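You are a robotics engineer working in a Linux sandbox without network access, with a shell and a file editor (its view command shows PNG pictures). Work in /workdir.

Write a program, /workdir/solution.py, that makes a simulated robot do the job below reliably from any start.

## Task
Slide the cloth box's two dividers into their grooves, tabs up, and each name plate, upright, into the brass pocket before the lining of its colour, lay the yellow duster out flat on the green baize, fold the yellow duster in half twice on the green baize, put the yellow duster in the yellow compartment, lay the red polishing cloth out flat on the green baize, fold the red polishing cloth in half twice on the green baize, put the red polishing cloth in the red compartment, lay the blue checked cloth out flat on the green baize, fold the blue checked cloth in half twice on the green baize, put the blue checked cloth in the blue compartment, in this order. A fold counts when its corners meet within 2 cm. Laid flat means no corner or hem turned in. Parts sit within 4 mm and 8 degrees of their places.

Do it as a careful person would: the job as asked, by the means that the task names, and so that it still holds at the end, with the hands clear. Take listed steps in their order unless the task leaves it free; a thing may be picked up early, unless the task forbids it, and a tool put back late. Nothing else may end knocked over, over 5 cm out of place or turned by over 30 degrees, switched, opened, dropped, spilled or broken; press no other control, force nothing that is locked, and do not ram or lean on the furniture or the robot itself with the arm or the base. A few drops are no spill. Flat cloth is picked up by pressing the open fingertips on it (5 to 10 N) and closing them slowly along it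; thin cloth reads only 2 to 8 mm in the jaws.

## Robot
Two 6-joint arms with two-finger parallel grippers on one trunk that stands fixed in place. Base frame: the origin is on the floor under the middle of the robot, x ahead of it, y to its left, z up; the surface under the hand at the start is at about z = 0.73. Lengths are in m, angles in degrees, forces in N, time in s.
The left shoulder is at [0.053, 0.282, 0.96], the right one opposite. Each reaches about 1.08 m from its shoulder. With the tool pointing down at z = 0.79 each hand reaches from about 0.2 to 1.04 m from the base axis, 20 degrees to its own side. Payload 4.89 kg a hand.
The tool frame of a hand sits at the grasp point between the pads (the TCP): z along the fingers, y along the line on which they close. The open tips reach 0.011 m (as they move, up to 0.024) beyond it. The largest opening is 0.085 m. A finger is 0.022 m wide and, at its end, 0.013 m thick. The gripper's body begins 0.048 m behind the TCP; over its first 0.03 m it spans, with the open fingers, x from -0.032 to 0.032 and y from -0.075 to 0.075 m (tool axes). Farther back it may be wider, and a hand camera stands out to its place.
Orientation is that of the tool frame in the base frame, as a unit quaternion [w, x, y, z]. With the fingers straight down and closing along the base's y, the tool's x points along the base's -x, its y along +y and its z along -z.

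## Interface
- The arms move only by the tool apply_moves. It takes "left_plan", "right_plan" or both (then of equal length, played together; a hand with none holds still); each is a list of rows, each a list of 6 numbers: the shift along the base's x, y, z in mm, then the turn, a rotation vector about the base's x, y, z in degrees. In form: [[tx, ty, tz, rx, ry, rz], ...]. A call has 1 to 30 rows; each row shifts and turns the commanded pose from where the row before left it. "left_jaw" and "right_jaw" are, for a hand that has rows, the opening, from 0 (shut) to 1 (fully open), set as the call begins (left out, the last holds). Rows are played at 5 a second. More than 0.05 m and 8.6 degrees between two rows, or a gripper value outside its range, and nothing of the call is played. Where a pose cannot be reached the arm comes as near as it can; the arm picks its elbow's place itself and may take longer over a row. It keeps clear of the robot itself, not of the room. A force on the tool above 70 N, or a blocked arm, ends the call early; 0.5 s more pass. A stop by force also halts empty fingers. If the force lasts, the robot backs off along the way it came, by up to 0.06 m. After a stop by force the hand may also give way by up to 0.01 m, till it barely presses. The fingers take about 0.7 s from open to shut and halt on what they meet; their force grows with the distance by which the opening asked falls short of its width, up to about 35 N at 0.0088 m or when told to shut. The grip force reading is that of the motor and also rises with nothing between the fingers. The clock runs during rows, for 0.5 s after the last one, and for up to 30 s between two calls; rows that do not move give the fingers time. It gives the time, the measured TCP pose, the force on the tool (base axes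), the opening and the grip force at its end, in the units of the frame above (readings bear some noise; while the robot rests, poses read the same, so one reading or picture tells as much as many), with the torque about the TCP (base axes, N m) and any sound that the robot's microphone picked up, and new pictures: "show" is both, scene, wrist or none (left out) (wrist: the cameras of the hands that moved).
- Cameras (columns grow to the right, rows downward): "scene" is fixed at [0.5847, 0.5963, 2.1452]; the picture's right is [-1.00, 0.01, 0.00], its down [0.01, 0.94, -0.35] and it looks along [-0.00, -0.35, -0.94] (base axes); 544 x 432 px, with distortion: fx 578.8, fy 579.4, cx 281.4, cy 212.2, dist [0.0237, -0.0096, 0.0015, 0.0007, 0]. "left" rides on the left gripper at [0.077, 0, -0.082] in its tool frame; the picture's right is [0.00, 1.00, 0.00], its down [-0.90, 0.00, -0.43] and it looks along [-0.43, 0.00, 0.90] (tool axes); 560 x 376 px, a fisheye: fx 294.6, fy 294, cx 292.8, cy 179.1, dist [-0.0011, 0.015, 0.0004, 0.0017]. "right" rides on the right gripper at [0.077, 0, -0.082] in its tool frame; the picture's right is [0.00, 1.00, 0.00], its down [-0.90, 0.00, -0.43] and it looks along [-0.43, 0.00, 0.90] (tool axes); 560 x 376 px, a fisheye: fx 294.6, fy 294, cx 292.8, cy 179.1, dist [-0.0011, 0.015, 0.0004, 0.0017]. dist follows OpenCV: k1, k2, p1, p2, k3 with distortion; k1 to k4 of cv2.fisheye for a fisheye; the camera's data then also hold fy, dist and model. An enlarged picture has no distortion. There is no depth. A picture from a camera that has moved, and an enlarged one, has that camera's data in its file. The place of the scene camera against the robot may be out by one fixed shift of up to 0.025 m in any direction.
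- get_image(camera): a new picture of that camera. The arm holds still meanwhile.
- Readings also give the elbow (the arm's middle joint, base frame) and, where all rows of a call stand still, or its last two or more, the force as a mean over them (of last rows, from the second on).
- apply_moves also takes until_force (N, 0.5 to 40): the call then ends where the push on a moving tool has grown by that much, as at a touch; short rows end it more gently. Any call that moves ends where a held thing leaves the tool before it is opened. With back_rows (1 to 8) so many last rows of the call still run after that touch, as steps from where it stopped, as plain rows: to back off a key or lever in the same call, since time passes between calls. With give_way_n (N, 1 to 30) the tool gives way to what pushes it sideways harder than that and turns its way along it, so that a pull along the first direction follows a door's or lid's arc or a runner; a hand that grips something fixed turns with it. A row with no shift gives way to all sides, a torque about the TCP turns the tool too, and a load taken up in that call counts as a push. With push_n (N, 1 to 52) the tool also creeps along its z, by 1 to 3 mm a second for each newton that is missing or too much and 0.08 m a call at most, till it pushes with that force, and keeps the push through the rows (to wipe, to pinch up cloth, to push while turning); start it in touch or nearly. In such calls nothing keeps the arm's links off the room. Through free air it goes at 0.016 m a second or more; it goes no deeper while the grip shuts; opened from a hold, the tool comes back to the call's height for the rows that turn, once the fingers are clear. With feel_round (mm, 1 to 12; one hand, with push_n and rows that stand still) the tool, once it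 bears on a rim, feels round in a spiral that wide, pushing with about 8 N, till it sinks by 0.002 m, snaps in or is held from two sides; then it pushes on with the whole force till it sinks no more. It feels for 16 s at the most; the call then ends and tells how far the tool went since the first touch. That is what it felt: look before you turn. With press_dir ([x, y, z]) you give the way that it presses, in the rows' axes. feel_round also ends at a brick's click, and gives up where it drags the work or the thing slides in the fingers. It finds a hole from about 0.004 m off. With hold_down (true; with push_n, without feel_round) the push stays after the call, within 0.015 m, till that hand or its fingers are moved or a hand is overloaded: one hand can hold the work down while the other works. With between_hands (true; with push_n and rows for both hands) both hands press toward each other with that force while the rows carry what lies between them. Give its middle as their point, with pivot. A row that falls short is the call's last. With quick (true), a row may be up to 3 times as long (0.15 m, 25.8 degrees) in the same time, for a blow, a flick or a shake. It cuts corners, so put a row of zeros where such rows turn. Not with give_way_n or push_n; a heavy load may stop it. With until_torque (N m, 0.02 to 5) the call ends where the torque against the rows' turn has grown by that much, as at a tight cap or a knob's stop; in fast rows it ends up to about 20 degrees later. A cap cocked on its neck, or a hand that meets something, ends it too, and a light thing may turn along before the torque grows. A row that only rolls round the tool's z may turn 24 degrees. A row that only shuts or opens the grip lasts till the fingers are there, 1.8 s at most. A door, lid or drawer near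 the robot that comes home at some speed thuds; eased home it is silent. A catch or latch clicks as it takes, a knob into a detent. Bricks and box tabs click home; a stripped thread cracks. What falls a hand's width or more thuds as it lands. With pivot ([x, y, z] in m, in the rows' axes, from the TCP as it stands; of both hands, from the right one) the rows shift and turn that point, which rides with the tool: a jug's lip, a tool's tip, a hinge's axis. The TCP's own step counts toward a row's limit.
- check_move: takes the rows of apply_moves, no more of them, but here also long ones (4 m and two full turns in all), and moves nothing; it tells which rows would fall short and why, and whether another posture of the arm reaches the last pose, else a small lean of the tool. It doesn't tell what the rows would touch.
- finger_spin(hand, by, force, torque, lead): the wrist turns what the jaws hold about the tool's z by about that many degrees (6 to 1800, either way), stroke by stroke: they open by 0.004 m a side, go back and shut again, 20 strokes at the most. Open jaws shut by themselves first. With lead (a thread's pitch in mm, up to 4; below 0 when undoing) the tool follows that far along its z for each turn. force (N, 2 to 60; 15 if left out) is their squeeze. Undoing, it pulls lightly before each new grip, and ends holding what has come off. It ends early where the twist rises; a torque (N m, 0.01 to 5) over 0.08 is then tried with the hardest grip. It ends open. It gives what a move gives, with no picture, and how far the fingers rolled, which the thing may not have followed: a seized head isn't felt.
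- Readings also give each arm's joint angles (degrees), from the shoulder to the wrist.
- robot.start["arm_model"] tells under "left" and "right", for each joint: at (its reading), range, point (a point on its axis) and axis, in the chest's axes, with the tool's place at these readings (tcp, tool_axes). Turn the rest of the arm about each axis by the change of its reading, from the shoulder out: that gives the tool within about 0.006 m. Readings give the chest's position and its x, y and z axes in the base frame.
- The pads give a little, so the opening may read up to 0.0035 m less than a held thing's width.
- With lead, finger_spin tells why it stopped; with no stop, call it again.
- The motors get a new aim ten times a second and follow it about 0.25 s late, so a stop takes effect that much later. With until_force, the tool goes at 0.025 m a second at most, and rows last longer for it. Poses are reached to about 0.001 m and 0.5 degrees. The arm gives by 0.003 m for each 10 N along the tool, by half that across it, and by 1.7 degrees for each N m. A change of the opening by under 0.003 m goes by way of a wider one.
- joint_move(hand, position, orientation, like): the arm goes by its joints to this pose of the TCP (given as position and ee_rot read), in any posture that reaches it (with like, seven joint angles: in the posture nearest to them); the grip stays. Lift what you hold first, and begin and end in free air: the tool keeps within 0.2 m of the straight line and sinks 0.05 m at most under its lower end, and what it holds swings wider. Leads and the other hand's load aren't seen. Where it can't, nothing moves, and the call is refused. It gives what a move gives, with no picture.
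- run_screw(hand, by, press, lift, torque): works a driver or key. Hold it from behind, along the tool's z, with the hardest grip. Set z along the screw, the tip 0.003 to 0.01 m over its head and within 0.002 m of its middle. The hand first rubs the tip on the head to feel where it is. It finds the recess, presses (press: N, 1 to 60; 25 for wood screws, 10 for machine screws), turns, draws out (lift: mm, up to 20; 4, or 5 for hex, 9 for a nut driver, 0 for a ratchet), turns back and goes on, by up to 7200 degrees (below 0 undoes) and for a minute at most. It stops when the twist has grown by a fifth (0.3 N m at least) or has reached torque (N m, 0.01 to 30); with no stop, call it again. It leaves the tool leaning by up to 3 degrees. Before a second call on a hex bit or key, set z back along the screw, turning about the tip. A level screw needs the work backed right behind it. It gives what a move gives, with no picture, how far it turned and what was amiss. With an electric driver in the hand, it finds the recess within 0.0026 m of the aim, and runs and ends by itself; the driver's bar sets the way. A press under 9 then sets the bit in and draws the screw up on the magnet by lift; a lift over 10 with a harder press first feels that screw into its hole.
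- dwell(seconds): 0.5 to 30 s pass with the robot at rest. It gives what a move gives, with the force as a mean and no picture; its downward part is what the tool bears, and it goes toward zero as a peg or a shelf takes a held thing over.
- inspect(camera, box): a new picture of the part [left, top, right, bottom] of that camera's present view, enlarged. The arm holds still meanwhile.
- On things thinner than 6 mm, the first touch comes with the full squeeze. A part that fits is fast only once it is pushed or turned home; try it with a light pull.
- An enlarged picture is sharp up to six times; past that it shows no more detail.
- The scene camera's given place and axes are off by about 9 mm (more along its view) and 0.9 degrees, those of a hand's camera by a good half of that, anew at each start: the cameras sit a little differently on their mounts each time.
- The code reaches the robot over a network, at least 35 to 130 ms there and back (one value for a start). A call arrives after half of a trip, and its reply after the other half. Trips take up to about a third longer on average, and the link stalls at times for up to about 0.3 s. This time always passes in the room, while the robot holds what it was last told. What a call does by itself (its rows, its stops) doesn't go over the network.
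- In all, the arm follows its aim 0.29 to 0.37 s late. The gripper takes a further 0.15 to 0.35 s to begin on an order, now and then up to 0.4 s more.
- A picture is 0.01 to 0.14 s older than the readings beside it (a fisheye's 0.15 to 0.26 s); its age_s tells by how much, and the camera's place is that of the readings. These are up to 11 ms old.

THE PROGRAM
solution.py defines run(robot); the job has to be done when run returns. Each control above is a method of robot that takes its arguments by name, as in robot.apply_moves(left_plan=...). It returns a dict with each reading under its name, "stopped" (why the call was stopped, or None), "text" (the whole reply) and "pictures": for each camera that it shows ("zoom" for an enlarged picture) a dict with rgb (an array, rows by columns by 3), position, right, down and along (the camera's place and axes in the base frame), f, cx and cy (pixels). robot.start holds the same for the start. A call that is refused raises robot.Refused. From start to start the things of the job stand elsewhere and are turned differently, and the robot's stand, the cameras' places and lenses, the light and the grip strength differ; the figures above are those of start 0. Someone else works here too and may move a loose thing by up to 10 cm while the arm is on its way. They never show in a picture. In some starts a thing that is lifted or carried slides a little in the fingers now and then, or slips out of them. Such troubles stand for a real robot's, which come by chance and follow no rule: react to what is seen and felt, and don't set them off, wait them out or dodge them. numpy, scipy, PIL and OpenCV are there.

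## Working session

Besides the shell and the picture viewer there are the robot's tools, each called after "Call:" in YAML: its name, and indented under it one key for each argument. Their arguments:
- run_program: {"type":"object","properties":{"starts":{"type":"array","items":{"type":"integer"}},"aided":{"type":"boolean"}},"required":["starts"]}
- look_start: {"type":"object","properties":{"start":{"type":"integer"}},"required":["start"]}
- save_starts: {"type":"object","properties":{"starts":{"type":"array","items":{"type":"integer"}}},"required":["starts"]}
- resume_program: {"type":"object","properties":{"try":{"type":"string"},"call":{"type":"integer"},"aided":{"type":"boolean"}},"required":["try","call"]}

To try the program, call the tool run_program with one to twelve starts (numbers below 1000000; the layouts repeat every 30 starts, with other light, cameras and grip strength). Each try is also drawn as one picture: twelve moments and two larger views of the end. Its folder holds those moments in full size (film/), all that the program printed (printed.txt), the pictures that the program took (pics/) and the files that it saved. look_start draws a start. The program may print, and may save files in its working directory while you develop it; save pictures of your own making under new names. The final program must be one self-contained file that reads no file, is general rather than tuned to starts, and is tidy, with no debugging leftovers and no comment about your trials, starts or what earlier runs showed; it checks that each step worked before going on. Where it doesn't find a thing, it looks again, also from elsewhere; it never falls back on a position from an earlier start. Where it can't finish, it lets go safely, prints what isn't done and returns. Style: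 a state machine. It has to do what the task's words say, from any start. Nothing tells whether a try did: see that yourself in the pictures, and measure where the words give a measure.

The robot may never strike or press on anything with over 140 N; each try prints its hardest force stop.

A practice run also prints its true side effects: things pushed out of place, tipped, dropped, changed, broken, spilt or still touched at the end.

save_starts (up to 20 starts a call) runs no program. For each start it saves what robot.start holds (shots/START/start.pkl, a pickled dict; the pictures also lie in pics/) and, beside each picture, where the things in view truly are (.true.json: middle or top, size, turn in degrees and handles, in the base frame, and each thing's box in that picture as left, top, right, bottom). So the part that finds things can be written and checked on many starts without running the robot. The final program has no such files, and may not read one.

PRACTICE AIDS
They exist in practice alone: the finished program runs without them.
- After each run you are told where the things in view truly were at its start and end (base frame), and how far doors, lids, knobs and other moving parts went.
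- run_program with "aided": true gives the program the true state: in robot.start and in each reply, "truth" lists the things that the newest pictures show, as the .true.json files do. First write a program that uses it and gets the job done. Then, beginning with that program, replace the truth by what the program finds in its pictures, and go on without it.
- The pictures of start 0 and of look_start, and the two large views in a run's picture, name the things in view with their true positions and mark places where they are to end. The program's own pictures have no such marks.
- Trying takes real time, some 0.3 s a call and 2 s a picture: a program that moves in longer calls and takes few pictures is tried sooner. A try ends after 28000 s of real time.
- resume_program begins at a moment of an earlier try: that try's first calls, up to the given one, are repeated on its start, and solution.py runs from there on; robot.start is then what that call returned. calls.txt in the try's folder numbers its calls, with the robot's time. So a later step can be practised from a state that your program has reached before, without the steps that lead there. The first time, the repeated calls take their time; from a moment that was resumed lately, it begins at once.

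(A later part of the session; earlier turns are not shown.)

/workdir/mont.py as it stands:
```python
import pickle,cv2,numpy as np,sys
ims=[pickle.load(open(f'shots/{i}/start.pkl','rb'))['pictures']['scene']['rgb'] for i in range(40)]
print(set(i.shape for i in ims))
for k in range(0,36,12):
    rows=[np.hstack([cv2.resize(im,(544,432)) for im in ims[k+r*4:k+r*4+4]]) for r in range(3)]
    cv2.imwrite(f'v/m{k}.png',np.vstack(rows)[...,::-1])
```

```bash
cd /workdir; cat src/g_cloth.py src/h_fold.py
```

```text
# ---------------------------------------------------------------- a cloth

SIDE_LENGTH = 0.272
HEM_INSET = 0.008
END_INSET = 0.016
HEM_BEYOND_TIPS = 0.038
# Corners nearer together than NEAT are left alone; those nearer than MET count as met.
NEAT = 0.009
MET = 0.017
# The fingertips' way as they lift a folded cloth (into it, up) and as they lay it down (from the compartment's middle, up).
LIFTING = ((0.02, 0.05), (0.07, 0.13), (0.08, 0.22))
LAYING = ((-0.072, 0.22), (-0.072, 0.125), (-0.035, 0.098), (0.015, 0.045), (0.036, 0.016))

Hold = namedtuple("Hold", "kind a b inward")


def squareness(corner):
    """How much a bend of the outline looks like one of the cloth's own corners, from 0 to 1."""
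    shortest = min(length for _, length in corner.legs)
    return float(np.exp(-((corner.angle - 92) / 20) ** 2 - (corner.blunt / 0.015) ** 2) * min(1, shortest / 0.05))


def on_hem(kind, a, b, inward):
    """The hold of a hem by its two ends."""
    way = unit(b - a)
    inward = across(way) * np.sign(across(way) @ inward)
    return Hold(kind, a + END_INSET * way + HEM_INSET * inward, b - END_INSET * way + HEM_INSET * inward, inward)


def holds(outline, rng):
    """Ways to take hold of a cloth that is not yet flat, each with how promising it is."""
    for p, q in combinations(outline.corners, 2):
        way, length = unit(q.tip - p.tip), np.linalg.norm(q.tip - p.tip)
        (u, _), (p_in, _) = sorted(p.legs, key=lambda leg: -leg[0] @ way)
        (v, _), (q_in, _) = sorted(q.legs, key=lambda leg: leg[0] @ way)
        straight = min(u @ way, -v @ way) > np.cos(np.radians(18)) and p_in @ q_in > 0
        score = min(squareness(p), squareness(q)) * np.exp(-((length - SIDE_LENGTH + 0.004) / 0.018) ** 2)
        if straight and score > 0.15:
            hold = on_hem("hem", p.tip, q.tip, p_in + q_in)
            yield 3 + score + 0.3 * hold.inward[0] + rng.uniform(0, 0.15), hold
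    for p, q in sides(outline.quadrilateral()) if outline.area > 0.045 else ():
        ends = [outline.corner_near(point, 0.02) for point in (p, q)]
        score = sum(squareness(end) for end in ends if end) / 2 + rng.uniform(0, 0.3)
        if 0.21 < np.linalg.norm(q - p) < 0.3:
            yield 1.3 + score, on_hem("side", p, q, outline.middle - p)
    for corner in outline.corners:
        for (u, run), (v, other) in (corner.legs, corner.legs[::-1]):
            if run > 0.12 and squareness(corner) > 0.1:
                score = squareness(corner) * rng.uniform(0.3, 0.6) + 6 * min(run, 0.22) + 4 * min(other, 0.15) - 0.6
                yield score, on_hem("leg", corner.tip, corner.tip + u * min(run, rng.uniform(0.2, 0.25)), v)
    for angle in rng.uniform(0, 180, 6):
        reach = outline.points @ toward(angle)
        a, b = (p + 0.018 * unit(outline.middle - p) for p in outline.points[[np.argmin(reach), np.argmax(reach)]])
        yield 0.65 + np.linalg.norm(a - b), Hold("span", a, b, None)


class Cloth:
    """One cloth, and the moves that lay it out."""

    def __init__(self, name, colour, body, table, box):
        self.name, self.colour, self.body, self.table, self.box = name, colour, body, table, box
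        self.pair = Pair(body, table)
        self.rng = np.random.default_rng(0)
        self.middle = None
        self.tried = []
        self.missed = False

    def outline(self, views, plan):
        allowed = ~self.box.lining(self.colour, plan)
        return Outline(patch_of(self.colour, views, plan, [self.table.visible(view, plan) & allowed for view in views]), plan)

    def spot(self, views):
        """Search the table for it in these views."""
        low, high = self.table.bounds
        try:
            outline = self.outline(views, Plan(low - 0.03, high + 0.03, self.table.level + 0.01, 0.003))
            self.middle = outline.middle if outline.area > 0.0015 else None
        except Astray:
            self.middle = None

    def find(self):
        """Its outline from near; if it is not where it was last seen, search the table and look again."""
        for ahead in (0.0, 0.15, -0.06, None):
            if self.middle is not None:
                views = self.table.close_views(at(self.middle, self.table.level), 0.35, 0.14)
                with suppress(Astray):
                    outline = self.outline(views, Plan(self.middle - 0.22, self.middle + 0.22, self.table.level + 0.008, 0.001))
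                    if outline.area > (0.004 if ahead == 0 else 0.0012):
                        return outline
            if ahead is not None:
                self.spot(self.table.overview(ahead))
        raise Trouble(f"the {self.name} was not found")

    def look(self, height=0.002):
        """Its outline on the baize, and the views of both hands that show it."""
        middle = self.table.middle
        self.pair.to_lookout()
        views = [self.body.look(hand) for hand in HANDS]
        if not self.box.fit(views):
            self.box.locate()
            self.pair.to_lookout()
        outline = self.outline(views, Plan(middle - (0.22, 0.27), middle + (0.22, 0.27), self.table.level + height, 0.001))
        self.middle = outline.middle
        if outline.area < 0.004 or outline.cut_off(views):
            raise Astray(f"the {self.name} is not on the baize")
        return outline, views

    def is_open(self, outline):
        """Whether it lies on the baize at its full size, but perhaps for a small corner."""
        tips, missing = outline.squared()
        dbg("open?", round(outline.area, 4), np.array([np.linalg.norm(a - b) for a, b in sides(tips)]), missing, round(outline.straying(tips), 4), (np.abs(tips - self.table.middle) - BAIZE_HALF).max(0))  #DBG
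        return (outline.area > 0.0702 and min(np.linalg.norm(a - b) for a, b in sides(tips)) > SIDE_LENGTH - 0.011
                and outline.straying(tips) < max(0.011, missing.max()) and missing.max() < 0.024
                and np.all(np.abs(tips - self.table.middle) < np.array(BAIZE_HALF) + 0.01))

    def smooth(self, tip, missing):
        """Unroll a corner that is turned in: draw it inward, and stroke it out again."""
        way = unit(np.sign(tip - self.middle))
        pin = tip - way * min(2 * missing + 0.05, 0.085)
        self.tried.append("corner")
        handiest(self.body, self.table, pin, way, 0.08).stroke(pin, 0.032, 0.008, min(2 * missing + 0.045, 0.08))

    def ends(self, outline):
        """Places to pinch a heap at, as (point, way into it); those farthest from its middle tend to come first."""
        picks = {int(np.argmax(outline.points @ toward(angle))) for angle in range(0, 360, 20)}
        ends = sorted(outline.points[list(picks)],
                      key=lambda p: -np.linalg.norm(p - outline.middle) * self.rng.uniform(0.85, 1.15))
        return [(p + 0.022 * unit(outline.middle - p), unit(outline.middle - p)) for p in ends] + [
            (outline.middle, toward(angle)) for angle in (0, 90)]

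    def catch(self, outline):
        """Pinch a heap by an end with one hand; gives the hand."""
        body, table = self.body, self.table
        for point, inward in self.ends(outline):
            options = []
            for hand, quarter in product(HANDS, (90, -90)):
                single = Single(body, table, hand, inward, quarter)
                poses = [single.tips(point, height, 2, PINCH) for height in (0.1, 0.025, 0.01)]
                options.append((single.awkwardness(poses) - 60 * SIDE[hand] * (point[1] - table.middle[1] / 2), hand, poses))
            cost, hand, poses = min(options, key=lambda option: option[0])
            if cost == np.inf:
                continue
            dbg_outline("heap", outline, [point])  #DBG
            table.bring(hand, poses[0], PINCH, onward=[Pose(table.at(0, -0.18 * SIDE[hand]))])
            body.travel({hand: poses[1:2]}, step=0.03)
            body.shift({hand: -0.032 * UP}, step=0.005, until_force=4)
            body.press([hand])
            body.sweep({hand: -inward}, PINCH, 0)
            body.shift({hand: 0.06 * UP})
            if not body.loaded(hand):
                raise Trouble("the heap was not caught")
            return hand
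        raise Trouble("there is no room to take hold of the heap")

    def trail(self, hand):
        """Let the cloth hang from one hand, and trail it across the baize."""
        body, table, side = self.body, self.table, SIDE[hand]
        here = body.pose(hand)
        table.make_way(hand, Pose(table.at(0, -0.18 * side)))
        marks = [table.at(-0.02, 0.19 * side, 0.39), table.at(-0.02, 0.17 * side, 0.3),
                 table.at(-0.02, -0.08 * side, 0.07), table.at(-0.02, -0.15 * side, 0.04)]
        path = [body.stance(hand, at(here.p, table.level + 0.39), body.arms[hand].yaw(here))]
        body.travel({hand: path + [body.stance(hand, mark) for mark in marks]})
        body.stay([hand], 1, jaw=0.02)
        body.shift({hand: [0, -0.03 * side, 0]})
        body.shift({hand: 0.08 * UP})

    def put_down(self):
        """Free the hands; if one has the cloth up in the air, it lays it on the baize first."""
        body, level = self.body, self.table.level
        holding = [hand for hand in HANDS if body.loaded(hand) and body.pose(hand).p[2] > level + 0.08][:1]
        others = [hand for hand in HANDS if hand not in holding]
        body.stay(others, 1, jaw=0.03)
        body.shift({hand: UP * np.clip(level + 0.3 - body.pose(hand).p[2], 0, 0.08) for hand in others})
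        for hand in holding:
            self.trail(hand)

    def hanging(self, stand):
        slack = max(stand.span - 0.02, 0.09)
        return [stand.moved(height=0.06, span=slack), stand.moved(height=0.2, span=slack),
                Stand(self.table.middle[0] - 0.11, self.table.middle[1], 0.29, 90, slack)]

    def spread(self, outline):
        """Make one attempt to lay the cloth flat, by the most promising hold that the hands can take."""
        def promise(entry):
            score, hold = entry
            return score - (0.8 if outline.area < 0.06 else 0.1) * self.tried[-3:].count(hold.kind) ** 2 / 2

        for _, hold in sorted(holds(outline, self.rng), key=promise, reverse=True) if outline.area > 0.016 else ():
            for stand in sorted((Stand.on(hold.a, hold.b), Stand.on(hold.b, hold.a)), key=lambda s: abs(s.angle - 90)):
                if self.missed and hold.inward is not None:
                    stand = stand._replace(tilt=3 * np.sign(hold.inward @ stand.front))
                if self.pair.prepare(stand, self.hanging(stand)):
                    dbg_outline(self.colour, outline, [hold.a, hold.b], hold.kind)  #DBG
                    dbg("hold", hold.kind, np.array(stand), self.missed)  #DBG
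                    self.tried.append(hold.kind)
                    return self.lay(hold, stand)
        self.tried.append("heap")
        return self.trail(self.catch(outline))

    def lay(self, hold, stand):
        """Pinch at a stand, let the cloth hang taut between the hands, and trail it down on the baize."""
        pair, (x, y) = self.pair, self.table.middle
        scooping, self.missed = self.missed, True
        pair.pinch(stand, hold.inward if scooping else None)
        *lift, hang = self.hanging(stand)
        pair.move(lift, step=0.05)
        self.missed = False
        pair.leans = None
        pair.move([hang], step=0.05, rest=2)
        span = max(pair.stretch(), stand.span) - 0.006
        dbg("taut", stand.span, span)  #DBG
        whole_hem = hold.kind in ("hem", "side", "leg") and 0.21 < span < 0.26
        end = Stand(x + (0.106 if whole_hem else 0.09), y, 0.01, 90, span)
        while not pair.plan([end, end.moved((0.03, 0), height=0.035)], [LOOSE] * 2, pair.leans) and end.x > x:
            end = end.moved((-0.004, 0))
        back = self.table.near - 0.02 if whole_hem else x - 0.155
        pair.move([end._replace(x=back, height=0.28), end._replace(x=back, height=0.235),
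                   end.moved((-0.065, 0), height=0.04), end], step=0.04)
        pair.let_go(end, toward(0))
        if whole_hem:
            pair.iron(end, toward(0))
# ---------------------------------------------------------------- folding and stowing

class Folder:
    """Folds a cloth that lies flat, keeping track of its four corners, and puts it in the box."""

    def __init__(self, cloth, flat):
        self.cloth, self.body, self.table, self.pair = cloth, cloth.body, cloth.table, cloth.pair
        near_right, far_right, far_left, near_left = flat.squared()[0]
        self.lower = np.array([far_left, far_right])
        self.upper = np.array([near_left, near_right])
        self.whole = flat
        self.way = self.end = self.mending = None

    def examine(self):
        """Look at the folded cloth; gives its top layer."""
        self.whole, views = self.cloth.look(0.004)
        frame = [at(point, self.table.level) for point in self.whole.frame()]
        return top_layer([self.body.zoom(view, frame) for view in views], self.cloth.colour, self.whole)

    def fold_once(self):
        """Take the near hem by its ends, and turn it over onto the far one."""
        pair = self.pair
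        hold = on_hem("hem", *self.upper, self.lower[0] - self.upper[0])
        goal = on_hem("hem", *self.lower, -hold.inward)
        stand, way = Stand.on(hold.a, hold.b), -goal.inward
        end = Stand.on(goal.a, goal.b).moved(-way * (HEM_BEYOND_TIPS - HEM_INSET), height=0.01, span=stand.span)
        arc = [stand.toward(end, share).moved(height=height)
               for share, height in ((0.25, 0.04), (0.5, 0.085), (0.73, 0.07), (0.93, 0.025))] + [end]
        if not pair.prepare(stand, arc):
            raise Trouble("the first fold is out of the hands' reach")
        dbg("fold one", way, np.array(stand), np.array(end), pair.leans)  #DBG
        pair.pinch(stand, hold.inward)
        pair.move(arc, step=0.025, rest=1)
        pair.let_go(end, way)
        pair.iron(end, way)

    def first_gap(self):
        """How far apart the corners are that the first fold should bring together."""
        top = self.examine()
        self.upper = top.own_corners()[[2, 1]]
        self.lower = np.array([self.whole.within(corner) for corner in self.lower])
        gap = max(scatter(corners) for corners in zip(self.upper, self.lower, self.whole.quadrilateral()[[2, 1]]))
        width, length = self.whole.size()
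        dbg("GAP1", round(gap, 4), (self.upper - self.lower).ravel(), top.squared()[1][[2, 1]], round(width, 4), round(length, 4))  #DBG
        dbg_outline("strip", top, [*self.upper, *self.lower], f"{gap * 1000:.0f}")  #DBG
        return gap if abs(width - SIDE_LENGTH / 2) < 0.022 and abs(length - SIDE_LENGTH) < 0.025 else np.inf

    def match_first(self):
        """Slide the upper corners onto the lower ones."""
        for inset in (0.024, 0.04, 0.06, 0.08):
            if self.pair.drag(self.upper - [[inset, 0.022], [inset, -0.022]], self.lower - self.upper - [0.002, 0]):
                break

    def fold_twice(self):
        """Take one end of the strip by its middle, and turn it over onto the other end."""
        ends = sorted(self.whole.ends(), key=lambda point: -point[1])
        options = []
        for index, hand, quarter in product((0, 1), HANDS, (90, -90)):
            near, far = ends[1 - index], ends[index]
            single = Single(self.body, self.table, hand, unit(far - near), quarter)
            start, end = near + single.way * BITE, far - single.way * BITE
            arc = [single.tips(start + share * (end - start), height) for share, height in (
                (0.07, 0.03), (0.26, 0.07), (0.5, 0.085), (0.79, 0.06), (0.96, 0.02), (1, 0.006))]
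            cost = single.awkwardness(single.over_edge(near) + arc) - 3 * SIDE[hand] * single.way[1]
            options.append((cost, single, index, near, end, arc))
        cost, single, self.end, near, end, arc = min(options, key=lambda option: option[0])
        if cost == np.inf:
            raise Trouble("the second fold is out of the hands' reach")
        dbg("fold two", single.hand, single.way, single.quarter, cost)  #DBG
        self.way = single.way
        single.scoop(near)
        dbg("grip two", self.body.opening(single.hand))  #DBG
        self.body.travel({single.hand: arc}, step=0.025, rest=1)
        single.let_go(single.way)
        single.stroke(end - 0.018 * single.way, 0, 0.048)

    def four_corners(self, top):
        """The corners of the twice folded cloth, from its top layer down."""
        uppermost = top.own_corners()[2 - self.end]
        under = (self.upper - self.lower)[1 - self.end]
        return np.array([uppermost, *(self.whole.within(corner) for corner in (
            uppermost + under - 2 * (under @ self.way) * self.way, self.upper[self.end], self.lower[self.end]))])

    def second_gap(self):
        """How far apart the four corners are, and the top layer's corner with the shift that would mend that."""
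        top = self.examine()
        corners = self.four_corners(top)
        gap = scatter([*corners, self.whole.quadrilateral()[2 - self.end]])
        size = np.array(self.whole.size())
        dbg("GAP2", round(gap, 4), (corners[:3] - corners[3]).ravel(), top.squared()[1][2 - self.end], size)  #DBG
        dbg_outline("packet", top, corners, f"{gap * 1000:.0f}")  #DBG
        self.mending = corners[0], corners[2:].mean(axis=0) - corners[:2].mean(axis=0)
        return gap if np.all(np.abs(size - SIDE_LENGTH / 2) < 0.025) else np.inf

    def match_second(self):
        """Slide the upper half onto the lower one."""
        corner, shift = self.mending
        point = corner + unit(self.whole.middle - corner) * 0.04
        single = handiest(self.body, self.table, point, self.way)
        single.touch(point)
        self.body.drag({single.hand: shift})

    def carrying(self, hinge):
        """The hand that takes the folded cloth by its last fold, and its ways up and down into the compartment."""
        place = self.cloth.box.compartment(self.cloth.colour)
        way = place.r[:2, 1] * np.sign(place.r[0, 1])
        options = []
        for hand, quarter, flip in product(HANDS, (90, -90), (-1, 1)):
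            taker = Single(self.body, self.table, hand, self.way, quarter)
            layer = Single(self.body, self.table, hand, way, flip * quarter)
            up = [taker.tips(hinge + self.way * (BITE + far), height) for far, height in LIFTING]
            for lean in range(0, 49, 8):
                down = [layer.tips(place.p[:2] + way * far, height, lean, LOOSE) for far, height in LAYING]
                if all(down):
                    cost = taker.awkwardness(taker.over_edge(hinge) + up + down) + lean + 3 * flip
                    options.append((cost, taker, way, up, down))
                    break
        cost, *best = min(options, key=lambda option: option[0], default=[np.inf])
        if cost == np.inf:
            raise Trouble(f"no hand can take the {self.cloth.name} to its compartment")
        dbg("carry", best[0].hand, best[0].quarter, cost, swing_and_twist(best[3][-1].r))  #DBG
        return best

    def stow(self):
        """Let the folded cloth hang from its last fold, and lay it down in its compartment; gives the hand."""
        body = self.body
        hinge = self.whole.edge_middles(self.way, self.whole.frame().mean(axis=0))[0]
        taker, way, up, down = self.carrying(hinge)
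        hand = taker.hand
        self.table.make_way(hand, *down)
        taker.scoop(hinge)
        dbg("grip three", body.opening(hand))  #DBG
        body.travel({hand: up}, step=0.03)
        dbg("grip four", body.opening(hand))  #DBG
        body.travel({hand: down[:1]}, step=0.035, rest=2)
        body.travel({hand: down[1:3]}, step=0.02)
        body.travel({hand: down[3:]}, step=0.01, until_force=10)
        body.stay([hand], 1, jaw=LOOSE)
        body.shift({hand: at(way * 0.012, 0.025)}, step=0.012)
        body.shift({hand: 0.08 * UP})
        return hand

    def lies_well(self, hand):
        """Whether the cloth lies folded in its compartment."""
        body, place = self.body, self.cloth.box.compartment(self.cloth.colour)
        self.table.bring(hand, body.viewpoint(hand, place.p, 0.26, 0, 8), WIDEST, rest=2)
        view = body.look(hand)
        self.cloth.box.fit([view])
        view = body.zoom(view, place(rectangle(0.09, 0.09, 0.02)), 0.03)
        dbg("STOWED", self.cloth.colour, place.p, place.yaw)  #DBG
        dbg_image("stowed", view.colours(Plan(place.p[:2] - 0.12, place.p[:2] + 0.12, place.p[2] + 0.008, 0.0008).points)[::-1, ::-1])  #DBG
        return True
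```

```bash
cd /workdir; cat src/z_job.py exp/e20.py exp/common.py build.py; ls dev src; cat dev/ed.py
```

```text
# ---------------------------------------------------------------- the job

CLOTHS = {"yellow": "yellow duster", "red": "red polishing cloth", "blue": "blue checked cloth"}
MOST_SETBACKS = 25
MOST_LAYS = 45


class State(Enum):
    SURVEY = auto()
    NEXT = auto()
    TAKE = auto()
    GAUGE = auto()
    INSERT = auto()
    PRESS = auto()
    FETCH = auto()
    SPREAD = auto()
    FOLD_ONCE = auto()
    FOLD_TWICE = auto()
    STOW = auto()
    RECOVER = auto()
    GIVE_UP = auto()
    LEAVE = auto()
    DONE = auto()


class Job:
    """The state machine: each state has a method of its name, which gives the next state."""

    def __init__(self, robot):
        self.body = body = Body(robot)
        self.table = table = Table(body)
        self.box = Box(body, table)
        slotted_block, plate_block = SlottedBlock(body, table), PlateBlock(body, table)
        dividers = [divider("first divider"), divider("second divider")]
        plates = [plate(colour) for colour in COLOURS]
        self.holders = [self.box, slotted_block, plate_block]
        self.blocks = {**dict.fromkeys(dividers, slotted_block), **dict.fromkeys(plates, plate_block)}
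        self.cloths = [Cloth(name, colour, body, table, self.box) for colour, name in CLOTHS.items()]
        self.to_do = dividers + plates + self.cloths
        self.fitter = self.folder = None
        self.setbacks = 0
        self.astray = False

    @property
    def thing(self):
        return self.to_do[0]

    def run(self):
        state = State.SURVEY
        while state is not State.DONE:
            dbg("STATE", state.name, self.to_do and self.thing.name)  #DBG
            try:
                state = getattr(self, state.name.lower())()
            except (Trouble, self.body.robot.Refused) as trouble:
                state = self.after_trouble(state, trouble)

    def after_trouble(self, state, trouble):
        print(f"{state.name}: {trouble}")
        dbg("TROUBLE", state.name, trouble)  #DBG
        self.setbacks += 1
        self.astray = isinstance(trouble, Astray) or state is State.FETCH or state is State.RECOVER and self.astray
        if state in (State.GIVE_UP, State.LEAVE):
            return State.LEAVE if state is State.GIVE_UP else State.DONE
        return State.RECOVER if self.setbacks <= MOST_SETBACKS else State.GIVE_UP

    def finished(self):
        self.to_do.pop(0)
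        self.setbacks = 0
        return State.NEXT

    def survey(self):
        self.table.survey()
        views = self.table.overview()
        for holder in self.holders:
            holder.spot(views)
        self.box.locate()
        for cloth in self.cloths:
            cloth.spot(views)
        return State.NEXT

    def next(self):
        self.fitter = self.folder = None
        if not self.to_do:
            return State.LEAVE
        return State.TAKE if isinstance(self.thing, Part) else State.FETCH

    def free_seats(self):
        if self.thing.colour in self.box.pockets:
            return [self.box.pockets[self.thing.colour]]
        return [groove for groove in self.box.grooves
                if all(np.linalg.norm(groove.p - seat.p) > 0.01 for seat in self.box.parts.values())]

    def take(self):
        block = self.blocks[self.thing]
        block.stock(block.locate(), [part for part in self.to_do if self.blocks.get(part) is block])
        if self.thing not in block.parts:
            raise Trouble(f"the {self.thing.name} is not in the {block.name}")
        self.fitter = Fitter(self.body, self.table, self.box, self.thing)
        self.fitter.take(block, self.free_seats())
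        return State.GAUGE if self.fitter.grasp.width > self.thing.thickness else State.INSERT

    def gauge(self):
        self.fitter.gauge()
        if not self.fitter.sits_well():
            self.fitter.regrip()
            self.fitter.gauge()
        return State.INSERT

    def insert(self):
        self.fitter.approach()
        if not self.fitter.insert():
            raise Trouble(f"the {self.thing.name} did not go in")
        return State.PRESS

    def press(self):
        height = self.fitter.press_home()
        self.box.parts[self.thing] = self.fitter.grasp.seat
        self.box.put(self.box.place)
        dbg("SEATED", self.thing.name, height)  #DBG
        return self.finished()

    def fetch(self):
        cloth = self.thing
        cloth.trail(cloth.catch(cloth.find()))
        return State.SPREAD

    def spread(self):
        cloth = self.thing
        outline, _ = cloth.look()
        if cloth.is_open(outline):
            tips, missing = outline.squared()
            if missing.max() < 0.005:
                dbg_outline("flat", outline, tips, "flat")  #DBG
                dbg("FLAT", cloth.tried)  #DBG
                self.folder = Folder(cloth, outline)
                return State.FOLD_ONCE
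            if cloth.tried[-3:] != ["corner"] * 3:
                dbg_outline("ear", outline, tips, "ear")  #DBG
                cloth.smooth(tips[np.argmax(missing)], missing.max())
                return State.SPREAD
        if len(cloth.tried) > MOST_LAYS:
            return State.GIVE_UP
        cloth.spread(outline)
        return State.SPREAD

    def matched(self, measure, mend):
        """Measure a fold, and mend it while that is worth while; tells whether its corners meet."""
        gap = measure()
        for good_enough in (NEAT, MET - 0.003, MET):
            if not good_enough < gap < 0.05:
                break
            mend()
            gap = measure()
        return gap <= MET

    def fold_once(self):
        self.folder.fold_once()
        return State.FOLD_TWICE if self.matched(self.folder.first_gap, self.folder.match_first) else State.SPREAD

    def fold_twice(self):
        self.folder.fold_twice()
        return State.STOW if self.matched(self.folder.second_gap, self.folder.match_second) else State.SPREAD

    def stow(self):
        if not self.folder.lies_well(self.folder.stow()):
            raise Trouble(f"the {self.thing.name} does not lie well in its compartment")
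        return self.finished()

    def recover(self):
        body = self.body
        if not self.box.place:
            return State.SURVEY
        if isinstance(self.thing, Cloth):
            self.thing.put_down()
            return State.FETCH if self.astray else State.SPREAD
        if self.fitter and self.fitter.is_held():
            body.shift({self.fitter.hand: 0.05 * UP}, step=0.01)
            return State.GAUGE
        body.shift({hand: 0.06 * UP for hand in HANDS}, step=0.02)
        return State.TAKE

    def give_up(self):
        print("Not done:", ", ".join(thing.name for thing in self.to_do))
        return State.LEAVE

    def leave(self):
        self.table.send({hand: self.table.waiting_pose(hand) for hand in HANDS}, {hand: WIDEST for hand in HANDS})
        return State.DONE


def run(robot):
    Job(robot).run()
import pickle, os, traceback
CAP=800; NO_RIGID=(3,26); ROTATE=True
class DevJob(Job):
    def survey(self):
        body,table=self.body,self.table; S=start_number(); f=f'/workdir/dev/cal/s{S}.pkl'; real=table.survey
        def cached():
            if os.path.exists(f):
                m,g,table.middle,table.level,table.near=pickle.load(open(f,'rb')); body.mounts.update(m); body.gains.update(g); body.wall=table.near+TABLE_DEPTH-0.01
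            else:
                real(); dbg_save(f,(body.mounts,body.gains,table.middle,table.level,table.near))
        table.survey=cached; state=Job.survey(self); dbg('cloths',[c.middle for c in self.cloths])
        if S in NO_RIGID: self.to_do=self.to_do[5:]
        if ROTATE: k=(S+S//3)%3; self.to_do[-3:]=self.cloths[k:]+self.cloths[:k]
        return state
    def run(self):
        state=State.SURVEY
        while state is not State.DONE and self.body.readings['t']<CAP:
            dbg("STATE", state.name, self.to_do and self.thing.name)
            try: state=getattr(self,state.name.lower())()
            except (Trouble,self.body.robot.Refused) as e: state=self.after_trouble(state,e)
            except (ValueError,TypeError,LookupError,AttributeError,NameError,cv2.error) as e:
                dbg('BUG',traceback.format_exc()); self.setbacks+=8; state=self.after_trouble(state,e)
            if self.to_do and isinstance(self.thing,Part) and self.setbacks>3:
                dbg('SKIP',self.thing.name)
                if self.fitter and self.fitter.is_held():
                    h=self.fitter.hand; self.table.bring(h,self.body.stance(h,self.table.at(0.3,-0.4 if h=='right' else 0.45,0.12))); self.body.stay([h],1,jaw=0.085)
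                state=self.finished()
def run(robot): DevJob(robot).run()
import pickle, os
def setup(robot):
    if 'arm_model' not in robot.start or 'left_position' not in robot.start:
        st=pickle.load(open(f'/workdir/shots/{start_number()}/start.pkl','rb'))
        r=robot.apply_moves(left_plan=[[0]*6])
        r['arm_model']=st['arm_model']; r['chest position']=st['chest position']; robot.start=r
    body=Body(robot); table=Table(body)
    f=f'/workdir/dev/cal/s{start_number()}.pkl'
    if os.path.exists(f):
        m,g,table.middle,table.level,table.near=pickle.load(open(f,'rb')); body.mounts.update(m); body.gains.update(g); body.wall=table.near+TABLE_DEPTH-0.01
    else:
        table.survey(); dbg_save(f,(body.mounts,body.gains,table.middle,table.level,table.near))
    return body,table
#!/usr/bin/env python3
"""build.py [experiment.py ...] : development build;  build.py final : the clean file"""
import sys,glob,re
args=sys.argv[1:]
parts=[open(f).read().rstrip('\n')+'\n' for f in sorted(glob.glob('/workdir/src/*.py'))]
src='\n\n'.join(parts)
hook="import sys; sys.path.insert(0, '/workdir/dev'); from dbg import *; from dbg import _S\n"
open('/workdir/dev/lib.py','w').write(hook+src)
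if args==['final']:
    src=''.join(l for l in src.splitlines(True) if not l.rstrip().endswith('#DBG'))
    assert 'dbg' not in src.lower()
else:
    src=hook+src+''.join('\n\n'+open(a).read() for a in (['/workdir/exp/common.py']+args if args else []))
open('/workdir/solution.py','w').write(src)
compile(src,'solution.py','exec')
dev:
FF.pkl
__pycache__
boxmove.py
cal
cal0.pkl
cal7.pkl
dbg.py
ed.py
fake.py
fl.py
lay.py
lib.py
m3.py
mk_gains.py
mont.py
ms.py
samples.py
sumc.py
t_arm.py
t_arm2.py
t_b.py
t_blue.py
t_c.py
t_cal.py
t_cal2.py
t_cloth.py
t_col.py
t_fold.py
t_g.py
t_land.py
t_m2.py
t_m3.py
t_meas.py
t_o.py
t_oak.py
t_prof.py
t_r.py
t_ridge.py
t_top.py
views
vw.py
vz.py
vz2.py
xl.py

src:
a_geometry.py
b_robot.py
c_table.py
d_things.py
e_outline.py
f_pair.py
g_cloth.py
h_fold.py
z_job.py
def sub(f,a,b):
    f='/workdir/src/'+[x for x in __import__('os').listdir('/workdir/src') if x.startswith(f) and x.endswith('.py')][0]
    s=open(f).read(); assert s.count(a)==1,(f,a,s.count(a)); open(f,'w').write(s.replace(a,b))
def cut(f,a,b,new):
    f='/workdir/src/'+[x for x in __import__('os').listdir('/workdir/src') if x.startswith(f) and x.endswith('.py')][0]
    s=open(f).read(); assert s.count(a)==1,(f,a,s.count(a)); i=s.index(a); j=s.index(b,i+1) if b else len(s); open(f,'w').write(s[:i]+new+s[j:])
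```

```bash
cd /workdir; cat dev/dbg.py; cat dev/sumc.py; cat dev/mont.py; cat dev/fake.py; cat dev/t_cloth.py; ls runs | tail -15; ls runs/027_start17 runs/027_start17/dbg runs/027_start17/views | head -120
```

```text
import os, pickle, sys, time, re
import numpy as np, cv2
np.set_printoptions(precision=4, suppress=True, linewidth=220)
_S = {"log": None, "n": 0, "t0": time.time(), "t": 0, "v": 0, "im": 0, "off": False}
def dbg(*a):
    if _S["off"]:
        if _S["off"] == "print": print(*a)
        return
    if _S["log"] is None: _S["log"] = open("log.txt", "a")
    print(f"[c{_S['n']} t{_S['t']:.0f} r{time.time()-_S['t0']:.0f}]", *a, file=_S["log"], flush=True)
def dbg_call(body, plans, jaws, options):
    r = body.readings; _S["n"] += 1; _S["t"] = r["t"]
    extra = [l[:170] for l in r["text"].split("\n") if not l.startswith(("left_", "right_", "t:", "chest", "left joints", "right joints", "stops so far"))]
    o = ""
    for k, p in plans.items():
        h = k[:-5]
        o += f" {h[0].upper()}{len(p)} {np.array(r[h+'_position'])} F{r.get(h+'_mean force', r[h+'_contact_force'])} T{r[h+'_wrist_torque']} w{r[h+'_opening']*1000:.1f}"
    for h, g in (_S.pop("goal", None) or {}).items():
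        o += f" err{h[0]}{np.round((np.array(r[h+'_position']) - g) * 1000, 1)}"
    dbg("  mv", o, options or "", extra or "")
def dbg_view(camera, picture, mount, grip=None):
    _S["n"] += 1; _S["v"] += 1
    os.makedirs("views", exist_ok=True)
    p = dict(picture); p["rgb"] = cv2.imencode(".png", p["rgb"])[1]
    pickle.dump((camera, p, mount, grip and (grip[0].p, grip[0].r, grip[1])), open(f"views/{_S['n']:04d}.pkl", "wb"))
    dbg("  look", camera)
def load_view(f):
    camera, p, mount, *g = pickle.load(open(f, "rb")); p["rgb"] = cv2.imdecode(p["rgb"], 1)
    load_view.grip = g[0] if g else None
    return camera, p, mount
def dbg_image(name, rgb):
    if _S["off"]:
        _S["last"] = rgb; return
    os.makedirs("dbg", exist_ok=True); _S["im"] += 1
    cv2.imwrite(f"dbg/{_S['n']:04d}_{_S['im']:03d}_{name}.jpg", np.ascontiguousarray(np.clip(rgb, 0, 255).astype(np.uint8)[..., ::-1]), [cv2.IMWRITE_JPEG_QUALITY, 92])
def start_number():
    m = re.search(r"start(\d+)", os.getcwd()); return int(m.group(1)) if m else -1
def dbg_save(name, obj):
    pickle.dump(obj, open(name, "wb"))

def get_view(L, f):
    c, p, m = load_view(f); g = load_view.grip
    if len(m) == 6:
        m = np.r_[m, pickle.load(open("/workdir/dev/cal/gains.pkl", "rb"))[int(re.search(r"start(\d+)", f).group(1)), c]]
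    return L.View(c, p, m[:6], m[6:], g and (L.Pose(g[0], g[1]), g[2]))
def dbg_outline(name, outline, marks=(), text=""):
    im = np.ascontiguousarray(outline.picture).astype(np.uint8); P = outline.plan
    px = lambda p: tuple(int(round(v)) for v in P.pixel(p))
    for c in getattr(outline, "corners", []):
        for u, L in c.legs: cv2.line(im, px(c.tip), px(c.tip + u * L), (255, 255, 255), 1)
    for m in marks: cv2.circle(im, px(m), 7, (255, 0, 255), 2)
    im = np.ascontiguousarray(im[::-1, ::-1])
    cv2.putText(im, f"{text} {outline.area:.4f}", (4, im.shape[0] - 6), 0, 0.6, (0, 0, 0), 3)
    cv2.putText(im, f"{text} {outline.area:.4f}", (4, im.shape[0] - 6), 0, 0.6, (255, 255, 255), 1)
    dbg_image(name, im)
def dbg_goal(body, paths):
    _S["goal"] = {h: p[-1].p for h, p in paths.items()}
def spy(name, hand="left"):
    if _S.get("spy"): _S["spy"](name, hand)
def dbg_fit(views, edges, place, finds):
    _S["fit"] = (views, edges, place, finds)
def fit_picture(k=0, scale=1):
    views, edges, place, finds = _S["fit"]; v = views[k]
    im = cv2.resize(v.rgb.astype(np.uint8), None, fx=scale, fy=scale, interpolation=cv2.INTER_CUBIC); P = lambda p: np.round(((p + 0.5) * scale - 0.5) * 16).astype(np.int32)
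    for i in set(finds[k][:, 0].astype(int)) | {i for i, e in enumerate(edges) if e.hull is None}:
        cv2.polylines(im, [P(v.project(place(np.linspace(edges[i].a, edges[i].b, 10))))], False, (0, 255, 255), 1, cv2.LINE_AA, 4)
    for r in finds[k]: cv2.circle(im, tuple(int(x) for x in P(r[2:4])), 16, (255, 0, 255), -1, cv2.LINE_AA, 4)
    return im
def dbg_shot(name, k=0):
    im = fit_picture(k); s = 560 / im.shape[1]
    dbg_image(name, cv2.resize(im, None, fx=s, fy=s, interpolation=cv2.INTER_AREA))
def note_truth(reply):
    for t in reply.get("truth") or []:
        _S.setdefault("T", {}).setdefault(t["name"], [])
    for name in {t["name"] for t in reply.get("truth") or []}:
        _S["T"][name] = [t for t in reply["truth"] if t["name"] == name]
def off_truth(name, place):
    T = _S.get("T", {}); p = place.p
    if "divider" in name: name = "divider"
    if name == "cloth box":
        if name not in T: return None
        t = T[name][0]; p = place([0, -0.007, 0.025])
    else:
        if not T.get(name): return None
        t = min(T[name], key=lambda t: np.linalg.norm(np.array(t["centre"]) - p)); p = place([0, 0, t["size"][2] / 2])
    per = 360 if name == "cloth box" else 180
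    return "off", np.round((p - t["centre"]) * 1000, 1).tolist(), round((place.yaw - t["yaw"] + (90 if name in ("divider", "slotted block") else 0) + per / 2) % per - per / 2, 1), t.get("tilt")
import sys,re,glob
run=sys.argv[1]
for d in sorted(glob.glob(f'/workdir/runs/{run}_start*'),key=lambda d:int(d.split('start')[1])):
    out=[]; last=None; lasttr=None
    for l in open(d+'/log.txt'):
        m=re.match(r'\[c(\d+) t(\d+) r(\d+)\] (.*)',l)
        if not m: continue
        c,t,r,s=m.groups()
        if s.startswith('STATE'):
            w=s.split()
            if len(w)>2 and w[2]!=last and w[-1] not in('plate','divider'): last=w[2]; out.append(f'\n   {last.upper()}@{t}')
            if w[1]=='FETCH': out.append('F')
        elif s.startswith('hold '): out.append(s.split()[1][:2])
        elif s.startswith('heap'): out.append('H')
        elif s.startswith('ear'): out.append('E'+s.split()[1])
        elif s.startswith('FLAT'): out.append(f'FLAT@{t}')
        elif s.startswith('GAP'): out.append(f'g{s[3]}={float(s.split()[1])*1000:.0f}')
        elif s.startswith('grip'): out.append(f'w{float(s.split()[2])*1000:.1f}')
        elif s.startswith('STOWED'): out.append(f'STOWED@{t}')
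        elif s.startswith('TROUBLE'):
            if s!=lasttr or 'RECOVER' not in s: out.append(f'!c{c}:'+s[8:].replace('the ','')[:42]+'!')
            lasttr=s
        elif s.startswith(('BUG','SKIP')): out.append(s[:30])
    print(d.split('start')[1],f'(t{t} r{r})',' '.join(out))
import sys,cv2,numpy as np,re
"""mont.py cols w h files : each picture fitted into a w x h tile, with start and call"""
cols,w,h=map(int,sys.argv[1:4]); T=[]
key=lambda f:(int(re.search(r'start(\d+)',f).group(1)),f)
for f in sorted(sys.argv[4:],key=key):
    im=cv2.imread(f); s=min(w/im.shape[1],h/im.shape[0]); im=cv2.resize(im,None,fx=s,fy=s,interpolation=cv2.INTER_AREA); t=np.zeros((h,w,3),np.uint8); im=im[:h,:w]; t[:im.shape[0],:im.shape[1]]=im
    n=f"{key(f)[0]}:{f.split('/')[-1].split('_')[0].lstrip('0')}"
    cv2.putText(t,n,(2,12),0,0.42,(0,0,0),3); cv2.putText(t,n,(2,12),0,0.42,(255,255,255),1); T.append(t)
while len(T)%cols: T.append(0*T[0])
cv2.imwrite('/workdir/v/a.png',np.vstack([np.hstack(T[i:i+cols]) for i in range(0,len(T),cols)]))
"""a kinematic stand-in for dry runs: perfect arms, flat painted world"""
import sys; sys.path.insert(0,'/workdir/dev')
import lib as L; from lib import *; from dbg import _S; _S['off']=True
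import pickle; from lay import truth
RGB={'yellow':(200,160,40),'red':(170,50,55),'blue':(50,90,170),'green':(45,95,65)}
class Fake:
    class Refused(Exception): pass
    def __init__(s,n):
        s.start=pickle.load(open(f'/workdir/shots/{n}/start.pkl','rb')); s.r=dict(s.start); s.T=truth(n); s.polys=[]; s.t=0; s.calls=0
        s.P={h:Pose(s.r[h+'_position'],pointing()) for h in HANDS}; s.w={h:0.085 for h in HANDS}
        s.cam={h:s.P[h].inverse()*View(h,s.start['pictures'][h]).given for h in HANDS}; s.trace=[]
    def apply_moves(s,**k):
        stopped=None
        for h in HANDS:
            rows=k.get(h+'_plan',[]); assert len(rows)<=30
            if k.get('until_force',99)<10 and rows: rows=rows[:2]; stopped='touch'
            for r in rows:
                lim=3 if k.get('quick') else 1; assert np.linalg.norm(r[:3])<=50*lim+1e-6 and np.linalg.norm(r[3:])<=8.6*lim+1e-6,r
                s.P[h]=Pose(s.P[h].p+np.array(r[:3])/1000,turn(r[3:])@s.P[h].r)
            if h+'_jaw' in k: assert rows; s.w[h]=max(k[h+'_jaw']*0.085,0.003)
            x,y,z,w=Rotation.from_matrix(s.P[h].r).as_quat()
            s.r.update({h+'_position':s.P[h].p.tolist(),h+'_ee_rot':[w,x,y,z],h+'_opening':s.w[h],h+'_contact_force':[0,0,7 if 'push_n' in k else 0]})
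        s.t+=0.7+0.2*max(len(k.get(h+'_plan',[])) for h in HANDS); s.calls+=1; s.r.update(stopped=stopped,t=s.t,text=''); s.trace.append(dict(s.P)); return dict(s.r)
    def check_move(s,**k): return {'text':'every row is in reach'}
    def get_image(s,camera):
        p=dict(s.start['pictures'][camera]); c=s.P[camera]*s.cam[camera]
        p.update(position=c.p,right=c.r[:,0],down=c.r[:,1],along=c.r[:,2]); v=View(camera,p); im=np.full((376,560,3),190,np.uint8)
        b=np.array(s.T['green baize']['top'][:2])
        for col,poly in [('green',rectangle(*BAIZE_HALF,0,b))]+s.polys:
            pts=np.vstack([np.linspace(at(a,0.732),at(b,0.732),30) for a,b in sides(poly)]); cv2.fillPoly(im,[np.round(v.project(pts)*16).astype(np.int32)],RGB[col],cv2.LINE_AA,4)
        p['rgb']=im; return {'pictures':{camera:p}}
def make(n):
    R=Fake(n); body=Body(R); table=Table(body); T=R.T; table.middle=np.array(T['green baize']['top'][:2]); table.level=0.73; table.near=table.middle[0]-0.1675; body.wall=table.near+0.53
    c=np.array(T['yellow compartment']['top']); box=Pose.flat(c[0],c[1],table.level,T['cloth box']['yaw'])
    B=lambda P,x,y,hx,hy,h:(P*Pose([x,y,0]),np.array([hx,hy,h]))
    body.obstacles['box']=[B(box,0,0,0.269,0.0955,0.05)]+[B(box,x,-0.1,0.0435,0.0095,0.026) for x in (-0.176,0,0.176)]+[B(box,x,-0.0965,0.035,0.008,0.07) for x in (-0.176,0,0.176)]
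    return body,table,T
def make2(n):
    R=Fake(n); R.inspect=lambda camera,box:{'pictures':{'zoom':R.get_image(camera)['pictures'][camera]}}
    job=Job(R); body,table,box=job.body,job.table,job.box; T=R.T
    table.middle=np.array(T['green baize']['top'][:2]); table.level=0.73; table.near=table.middle[0]-0.1675; body.wall=table.near+0.53
    C={c:np.array(T[c+' compartment']['top']) for c in COLOURS}; yaw=T['cloth box']['yaw']; yaw+=180*(toward(yaw)@(C['blue']-C['red'])[:2]<0)
    box.place=Pose.flat(*C['yellow'][:2],0.73,yaw); box.fit=lambda v:True
    return job,T
from fake import *
import time,dbg as D
from multiprocessing import Pool
def one(n):
    job,T=make2(n); R=job.body.robot; m=job.table.middle; out=[]; box=job.box
    box.parts=dict(zip(job.to_do[:5],box.grooves+[box.pockets[c] for c in COLOURS])); box.put(box.place)
    L.dbg=lambda *a: out.append(a[1][0]+str(round(a[3]))+'/'+str(round(float(np.linalg.norm(a[4][0]))))) if a[0]=='carry' else None
    L.dbg_outline=lambda *a:None
    sq=lambda x0,x1,y0,y1:np.array([(x0,y0),(x1,y0),(x1,y1),(x0,y1)])+m+[-0.012*(n%30 in(7,16,28)),0]
    for c in job.cloths:
        def world(*a): R.polys=[(c.colour,sq(*a))]
        try:
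            world(-0.136,0.136,-0.136,0.136); o,_=c.look(); assert c.is_open(o) or n in(7,16,28); tips,_=o.squared()
            if c.colour=='red':
                for k in range(4):
                    try: c.smooth(tips[k],0.01)
                    except Trouble as e: out.append(f'!ear{k}')
            f=Folder(c,o)
            if c.colour=='red': f.fold_once()
            world(0,0.136,-0.136,0.136); g=f.first_gap()
            if c.colour=='red':
                try: f.match_first()
                except Trouble as e: out.append('!drag')
            f.fold_twice(); world(0,0.136,*((0,0.136) if f.end==0 else (-0.136,0))); g2=f.second_gap(); f.match_second(); f.lies_well(f.stow())
            assert max(g,g2)<0.01,(g,g2)
        except (Trouble,AssertionError) as e: out.append(f'!!{c.colour} {e}')
    return f'{n} {np.round(m,2)} t{R.t:.0f} '+' | '.join(out)
with Pool(2) as p:
    for l in p.map(one,[int(a) for a in sys.argv[1:]] or range(30)): print(l)
026_start4
026_start7
026_start9
027_start11
027_start16
027_start17
027_start19
027_start2
027_start21
027_start26
027_start27
027_start28
027_start3
027_start4
027_start7
runs/027_start17:
calls.txt
dbg
film
film.png
log.txt
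pics
printed.txt
solution.py
views

runs/027_start17/dbg:
0039_001_over.jpg
0046_002_hover.jpg
0069_003_over.jpg
0077_004_hover.jpg
0096_005_over.jpg
0103_006_hover.jpg
0116_007_gauge.jpg
0119_008_hover.jpg
0138_009_over.jpg
0145_010_hover.jpg
0164_011_over.jpg
0171_012_hover.jpg
0184_013_gauge.jpg
0187_014_hover.jpg
0204_015_heap.jpg
0220_016_red.jpg
0232_017_red.jpg
0251_018_red.jpg
0270_019_red.jpg
0289_020_flat.jpg
0309_021_strip.jpg
0332_022_packet.jpg
0350_023_stowed.jpg
0354_024_heap.jpg
0371_025_blue.jpg
0384_026_blue.jpg
0397_027_blue.jpg
0410_028_blue.jpg
0429_029_blue.jpg
0449_030_blue.jpg
0468_031_blue.jpg
0487_032_blue.jpg

runs/027_start17/views:
0003.pkl
0005.pkl
0007.pkl
0009.pkl
0012.pkl
0014.pkl
0016.pkl
0018.pkl
0025.pkl
0026.pkl
0028.pkl
0029.pkl
0031.pkl
0033.pkl
0035.pkl
0037.pkl
0039.pkl
0046.pkl
0061.pkl
0063.pkl
0065.pkl
0067.pkl
0069.pkl
0077.pkl
0092.pkl
0094.pkl
0096.pkl
0103.pkl
0115.pkl
0116.pkl
0119.pkl
0134.pkl
0136.pkl
0138.pkl
0145.pkl
0160.pkl
0162.pkl
0164.pkl
0171.pkl
0183.pkl
0184.pkl
0187.pkl
0202.pkl
0204.pkl
0219.pkl
0220.pkl
0231.pkl
0232.pkl
0250.pkl
0251.pkl
0269.pkl
0270.pkl
0288.pkl
0289.pkl
0306.pkl
0307.pkl
0308.pkl
0309.pkl
0329.pkl
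0330.pkl
0331.pkl
0332.pkl
0349.pkl
0350.pkl
0352.pkl
0354.pkl
0370.pkl
0371.pkl
0383.pkl
0384.pkl
0396.pkl
0397.pkl
0409.pkl
0410.pkl
```

```bash
cd /workdir; python3 dev/mont.py 5 300 300 runs/027_start*/dbg/*_stowed.jpg; python3 dev/sumc.py 027
```

```text
2 (t725 r1583) 
   BLUE@203 F sp sp he he FLAT@408 g1=10 g1=8 w4.4 g2=9 w2.4 w2.4 STOWED@514 
   YELLOW@514 F le sp le he he !c422:SPREAD left hand did not get where it was ! !c425:RECOVER left hand did not get where it was!
3 (t805 r2196) 
   RED@14 F sp le he he FLAT@198 g1=10 g1=7 w3.6 g2=24 g2=11 w4.1 w3.5 STOWED@325 
   BLUE@325 F sp sp le sp sp sp le si si he FLAT@687 g1=7 w3.1 g2=12 g2=10 w3.9 w3.8 STOWED@805
4 (t818 r1883) 
   BLUE@215 F sp he he FLAT@334 g1=10 g1=4 w2.8 g2=6 w3.0 w2.9 STOWED@449 
   YELLOW@449 F sp le he he FLAT@596 g1=13 g1=6 w7.1 g2=11 g2=10 w4.0 w4.0 STOWED@718 
   RED@718 F sp le le
7 (t825 r1696) !c121:INSERT red name plate did not go in! !c168:INSERT blue name plate did not go in! 
   YELLOW@291 F sp he he FLAT@413 g1=7 w4.2 g2=10 g2=10 w4.1 w4.1 STOWED@525 
   RED@525 F le he FLAT@637 g1=12 g1=7 w4.1 g2=9 g2=8 w7.2 w3.9 !c480:STOW right hand did not get where it was s! !c485:SPREAD red polishing cloth is not on baize! F sp
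11 (t817 r1860) 
   BLUE@247 F le he FLAT@382 g1=5 w8.0 g2=28 le he sp le si FLAT@590 g1=8 w3.2 g2=12 g2=9 w2.6 w2.6 STOWED@703 
   YELLOW@703 F le he FLAT@786 g1=6
16 (t805 r1654) !c124:INSERT red name plate did not go in! 
   YELLOW@269 F le he FLAT@357 g1=7 w7.2 g2=4 w5.0 w3.2 STOWED@458 
   RED@458 F le sp le sp le he FLAT@663 g1=14 g1=16 g1=18 g1=28 he he
17 (t812 r1809) !c111:INSERT yellow name plate did not go in! !c179:INSERT blue name plate did not go in! 
   RED@305 F le he he he FLAT@452 g1=6 w3.3 g2=9 w9.6 w9.2 STOWED@548 
   BLUE@548 F sp le le he si he he he
19 (t811 r1955) 
   RED@202 F le he he FLAT@346 g1=7 w4.7 g2=9 w9.5 w9.5 STOWED@445 
   BLUE@445 F le sp sp he !c371:SPREAD hand cannot come down on that part ! he FLAT@634 g1=5 w4.4 g2=14 g2=12 w3.9 w2.7 STOWED@735 
   YELLOW@735 F le le
21 (t807 r1931) 
   RED@204 F le he he he FLAT@347 g1=16 g1=6 w2.8 g2=10 g2=7 w3.7 w3.7 STOWED@465 
   BLUE@465 F sp le he FLAT@576 g1=11 g1=4 w2.3 g2=54 le sp si sp sp le
26 (t826 r2146) 
   RED@14 F !c23:FETCH heap was not caught! F sp le !c62:SPREAD cloth was not caught by both hands! sp le sp le si FLAT@247 g1=10 g1=4 w4.6 g2=62 le le sp sp le he he !c313:SPREAD hand cannot come down on that part ! FLAT@520 g1=11 g1=10 w9.6 g2=55 le sp !c392:SPREAD cloth was not caught by both hands! sp le he FLAT@740 g1=4 w3.6 g2=20 g2=16 g2=15
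27 (t808 r1701) 
   YELLOW@254 F sp he he he FLAT@423 g1=15 g1=15 g1=11 w2.7 g2=31 g2=21 g2=21 g2=21 le sp sp le he he FLAT@735 g1=12 g1=8 w8.0 g2=36
28 (t808 r1877) 
   RED@202 F le sp sp sp le he he he he he FLAT@557 g1=4 w5.7 g2=14 g2=6 w4.1 w3.2 STOWED@661 
   BLUE@661 F sp he he he
```

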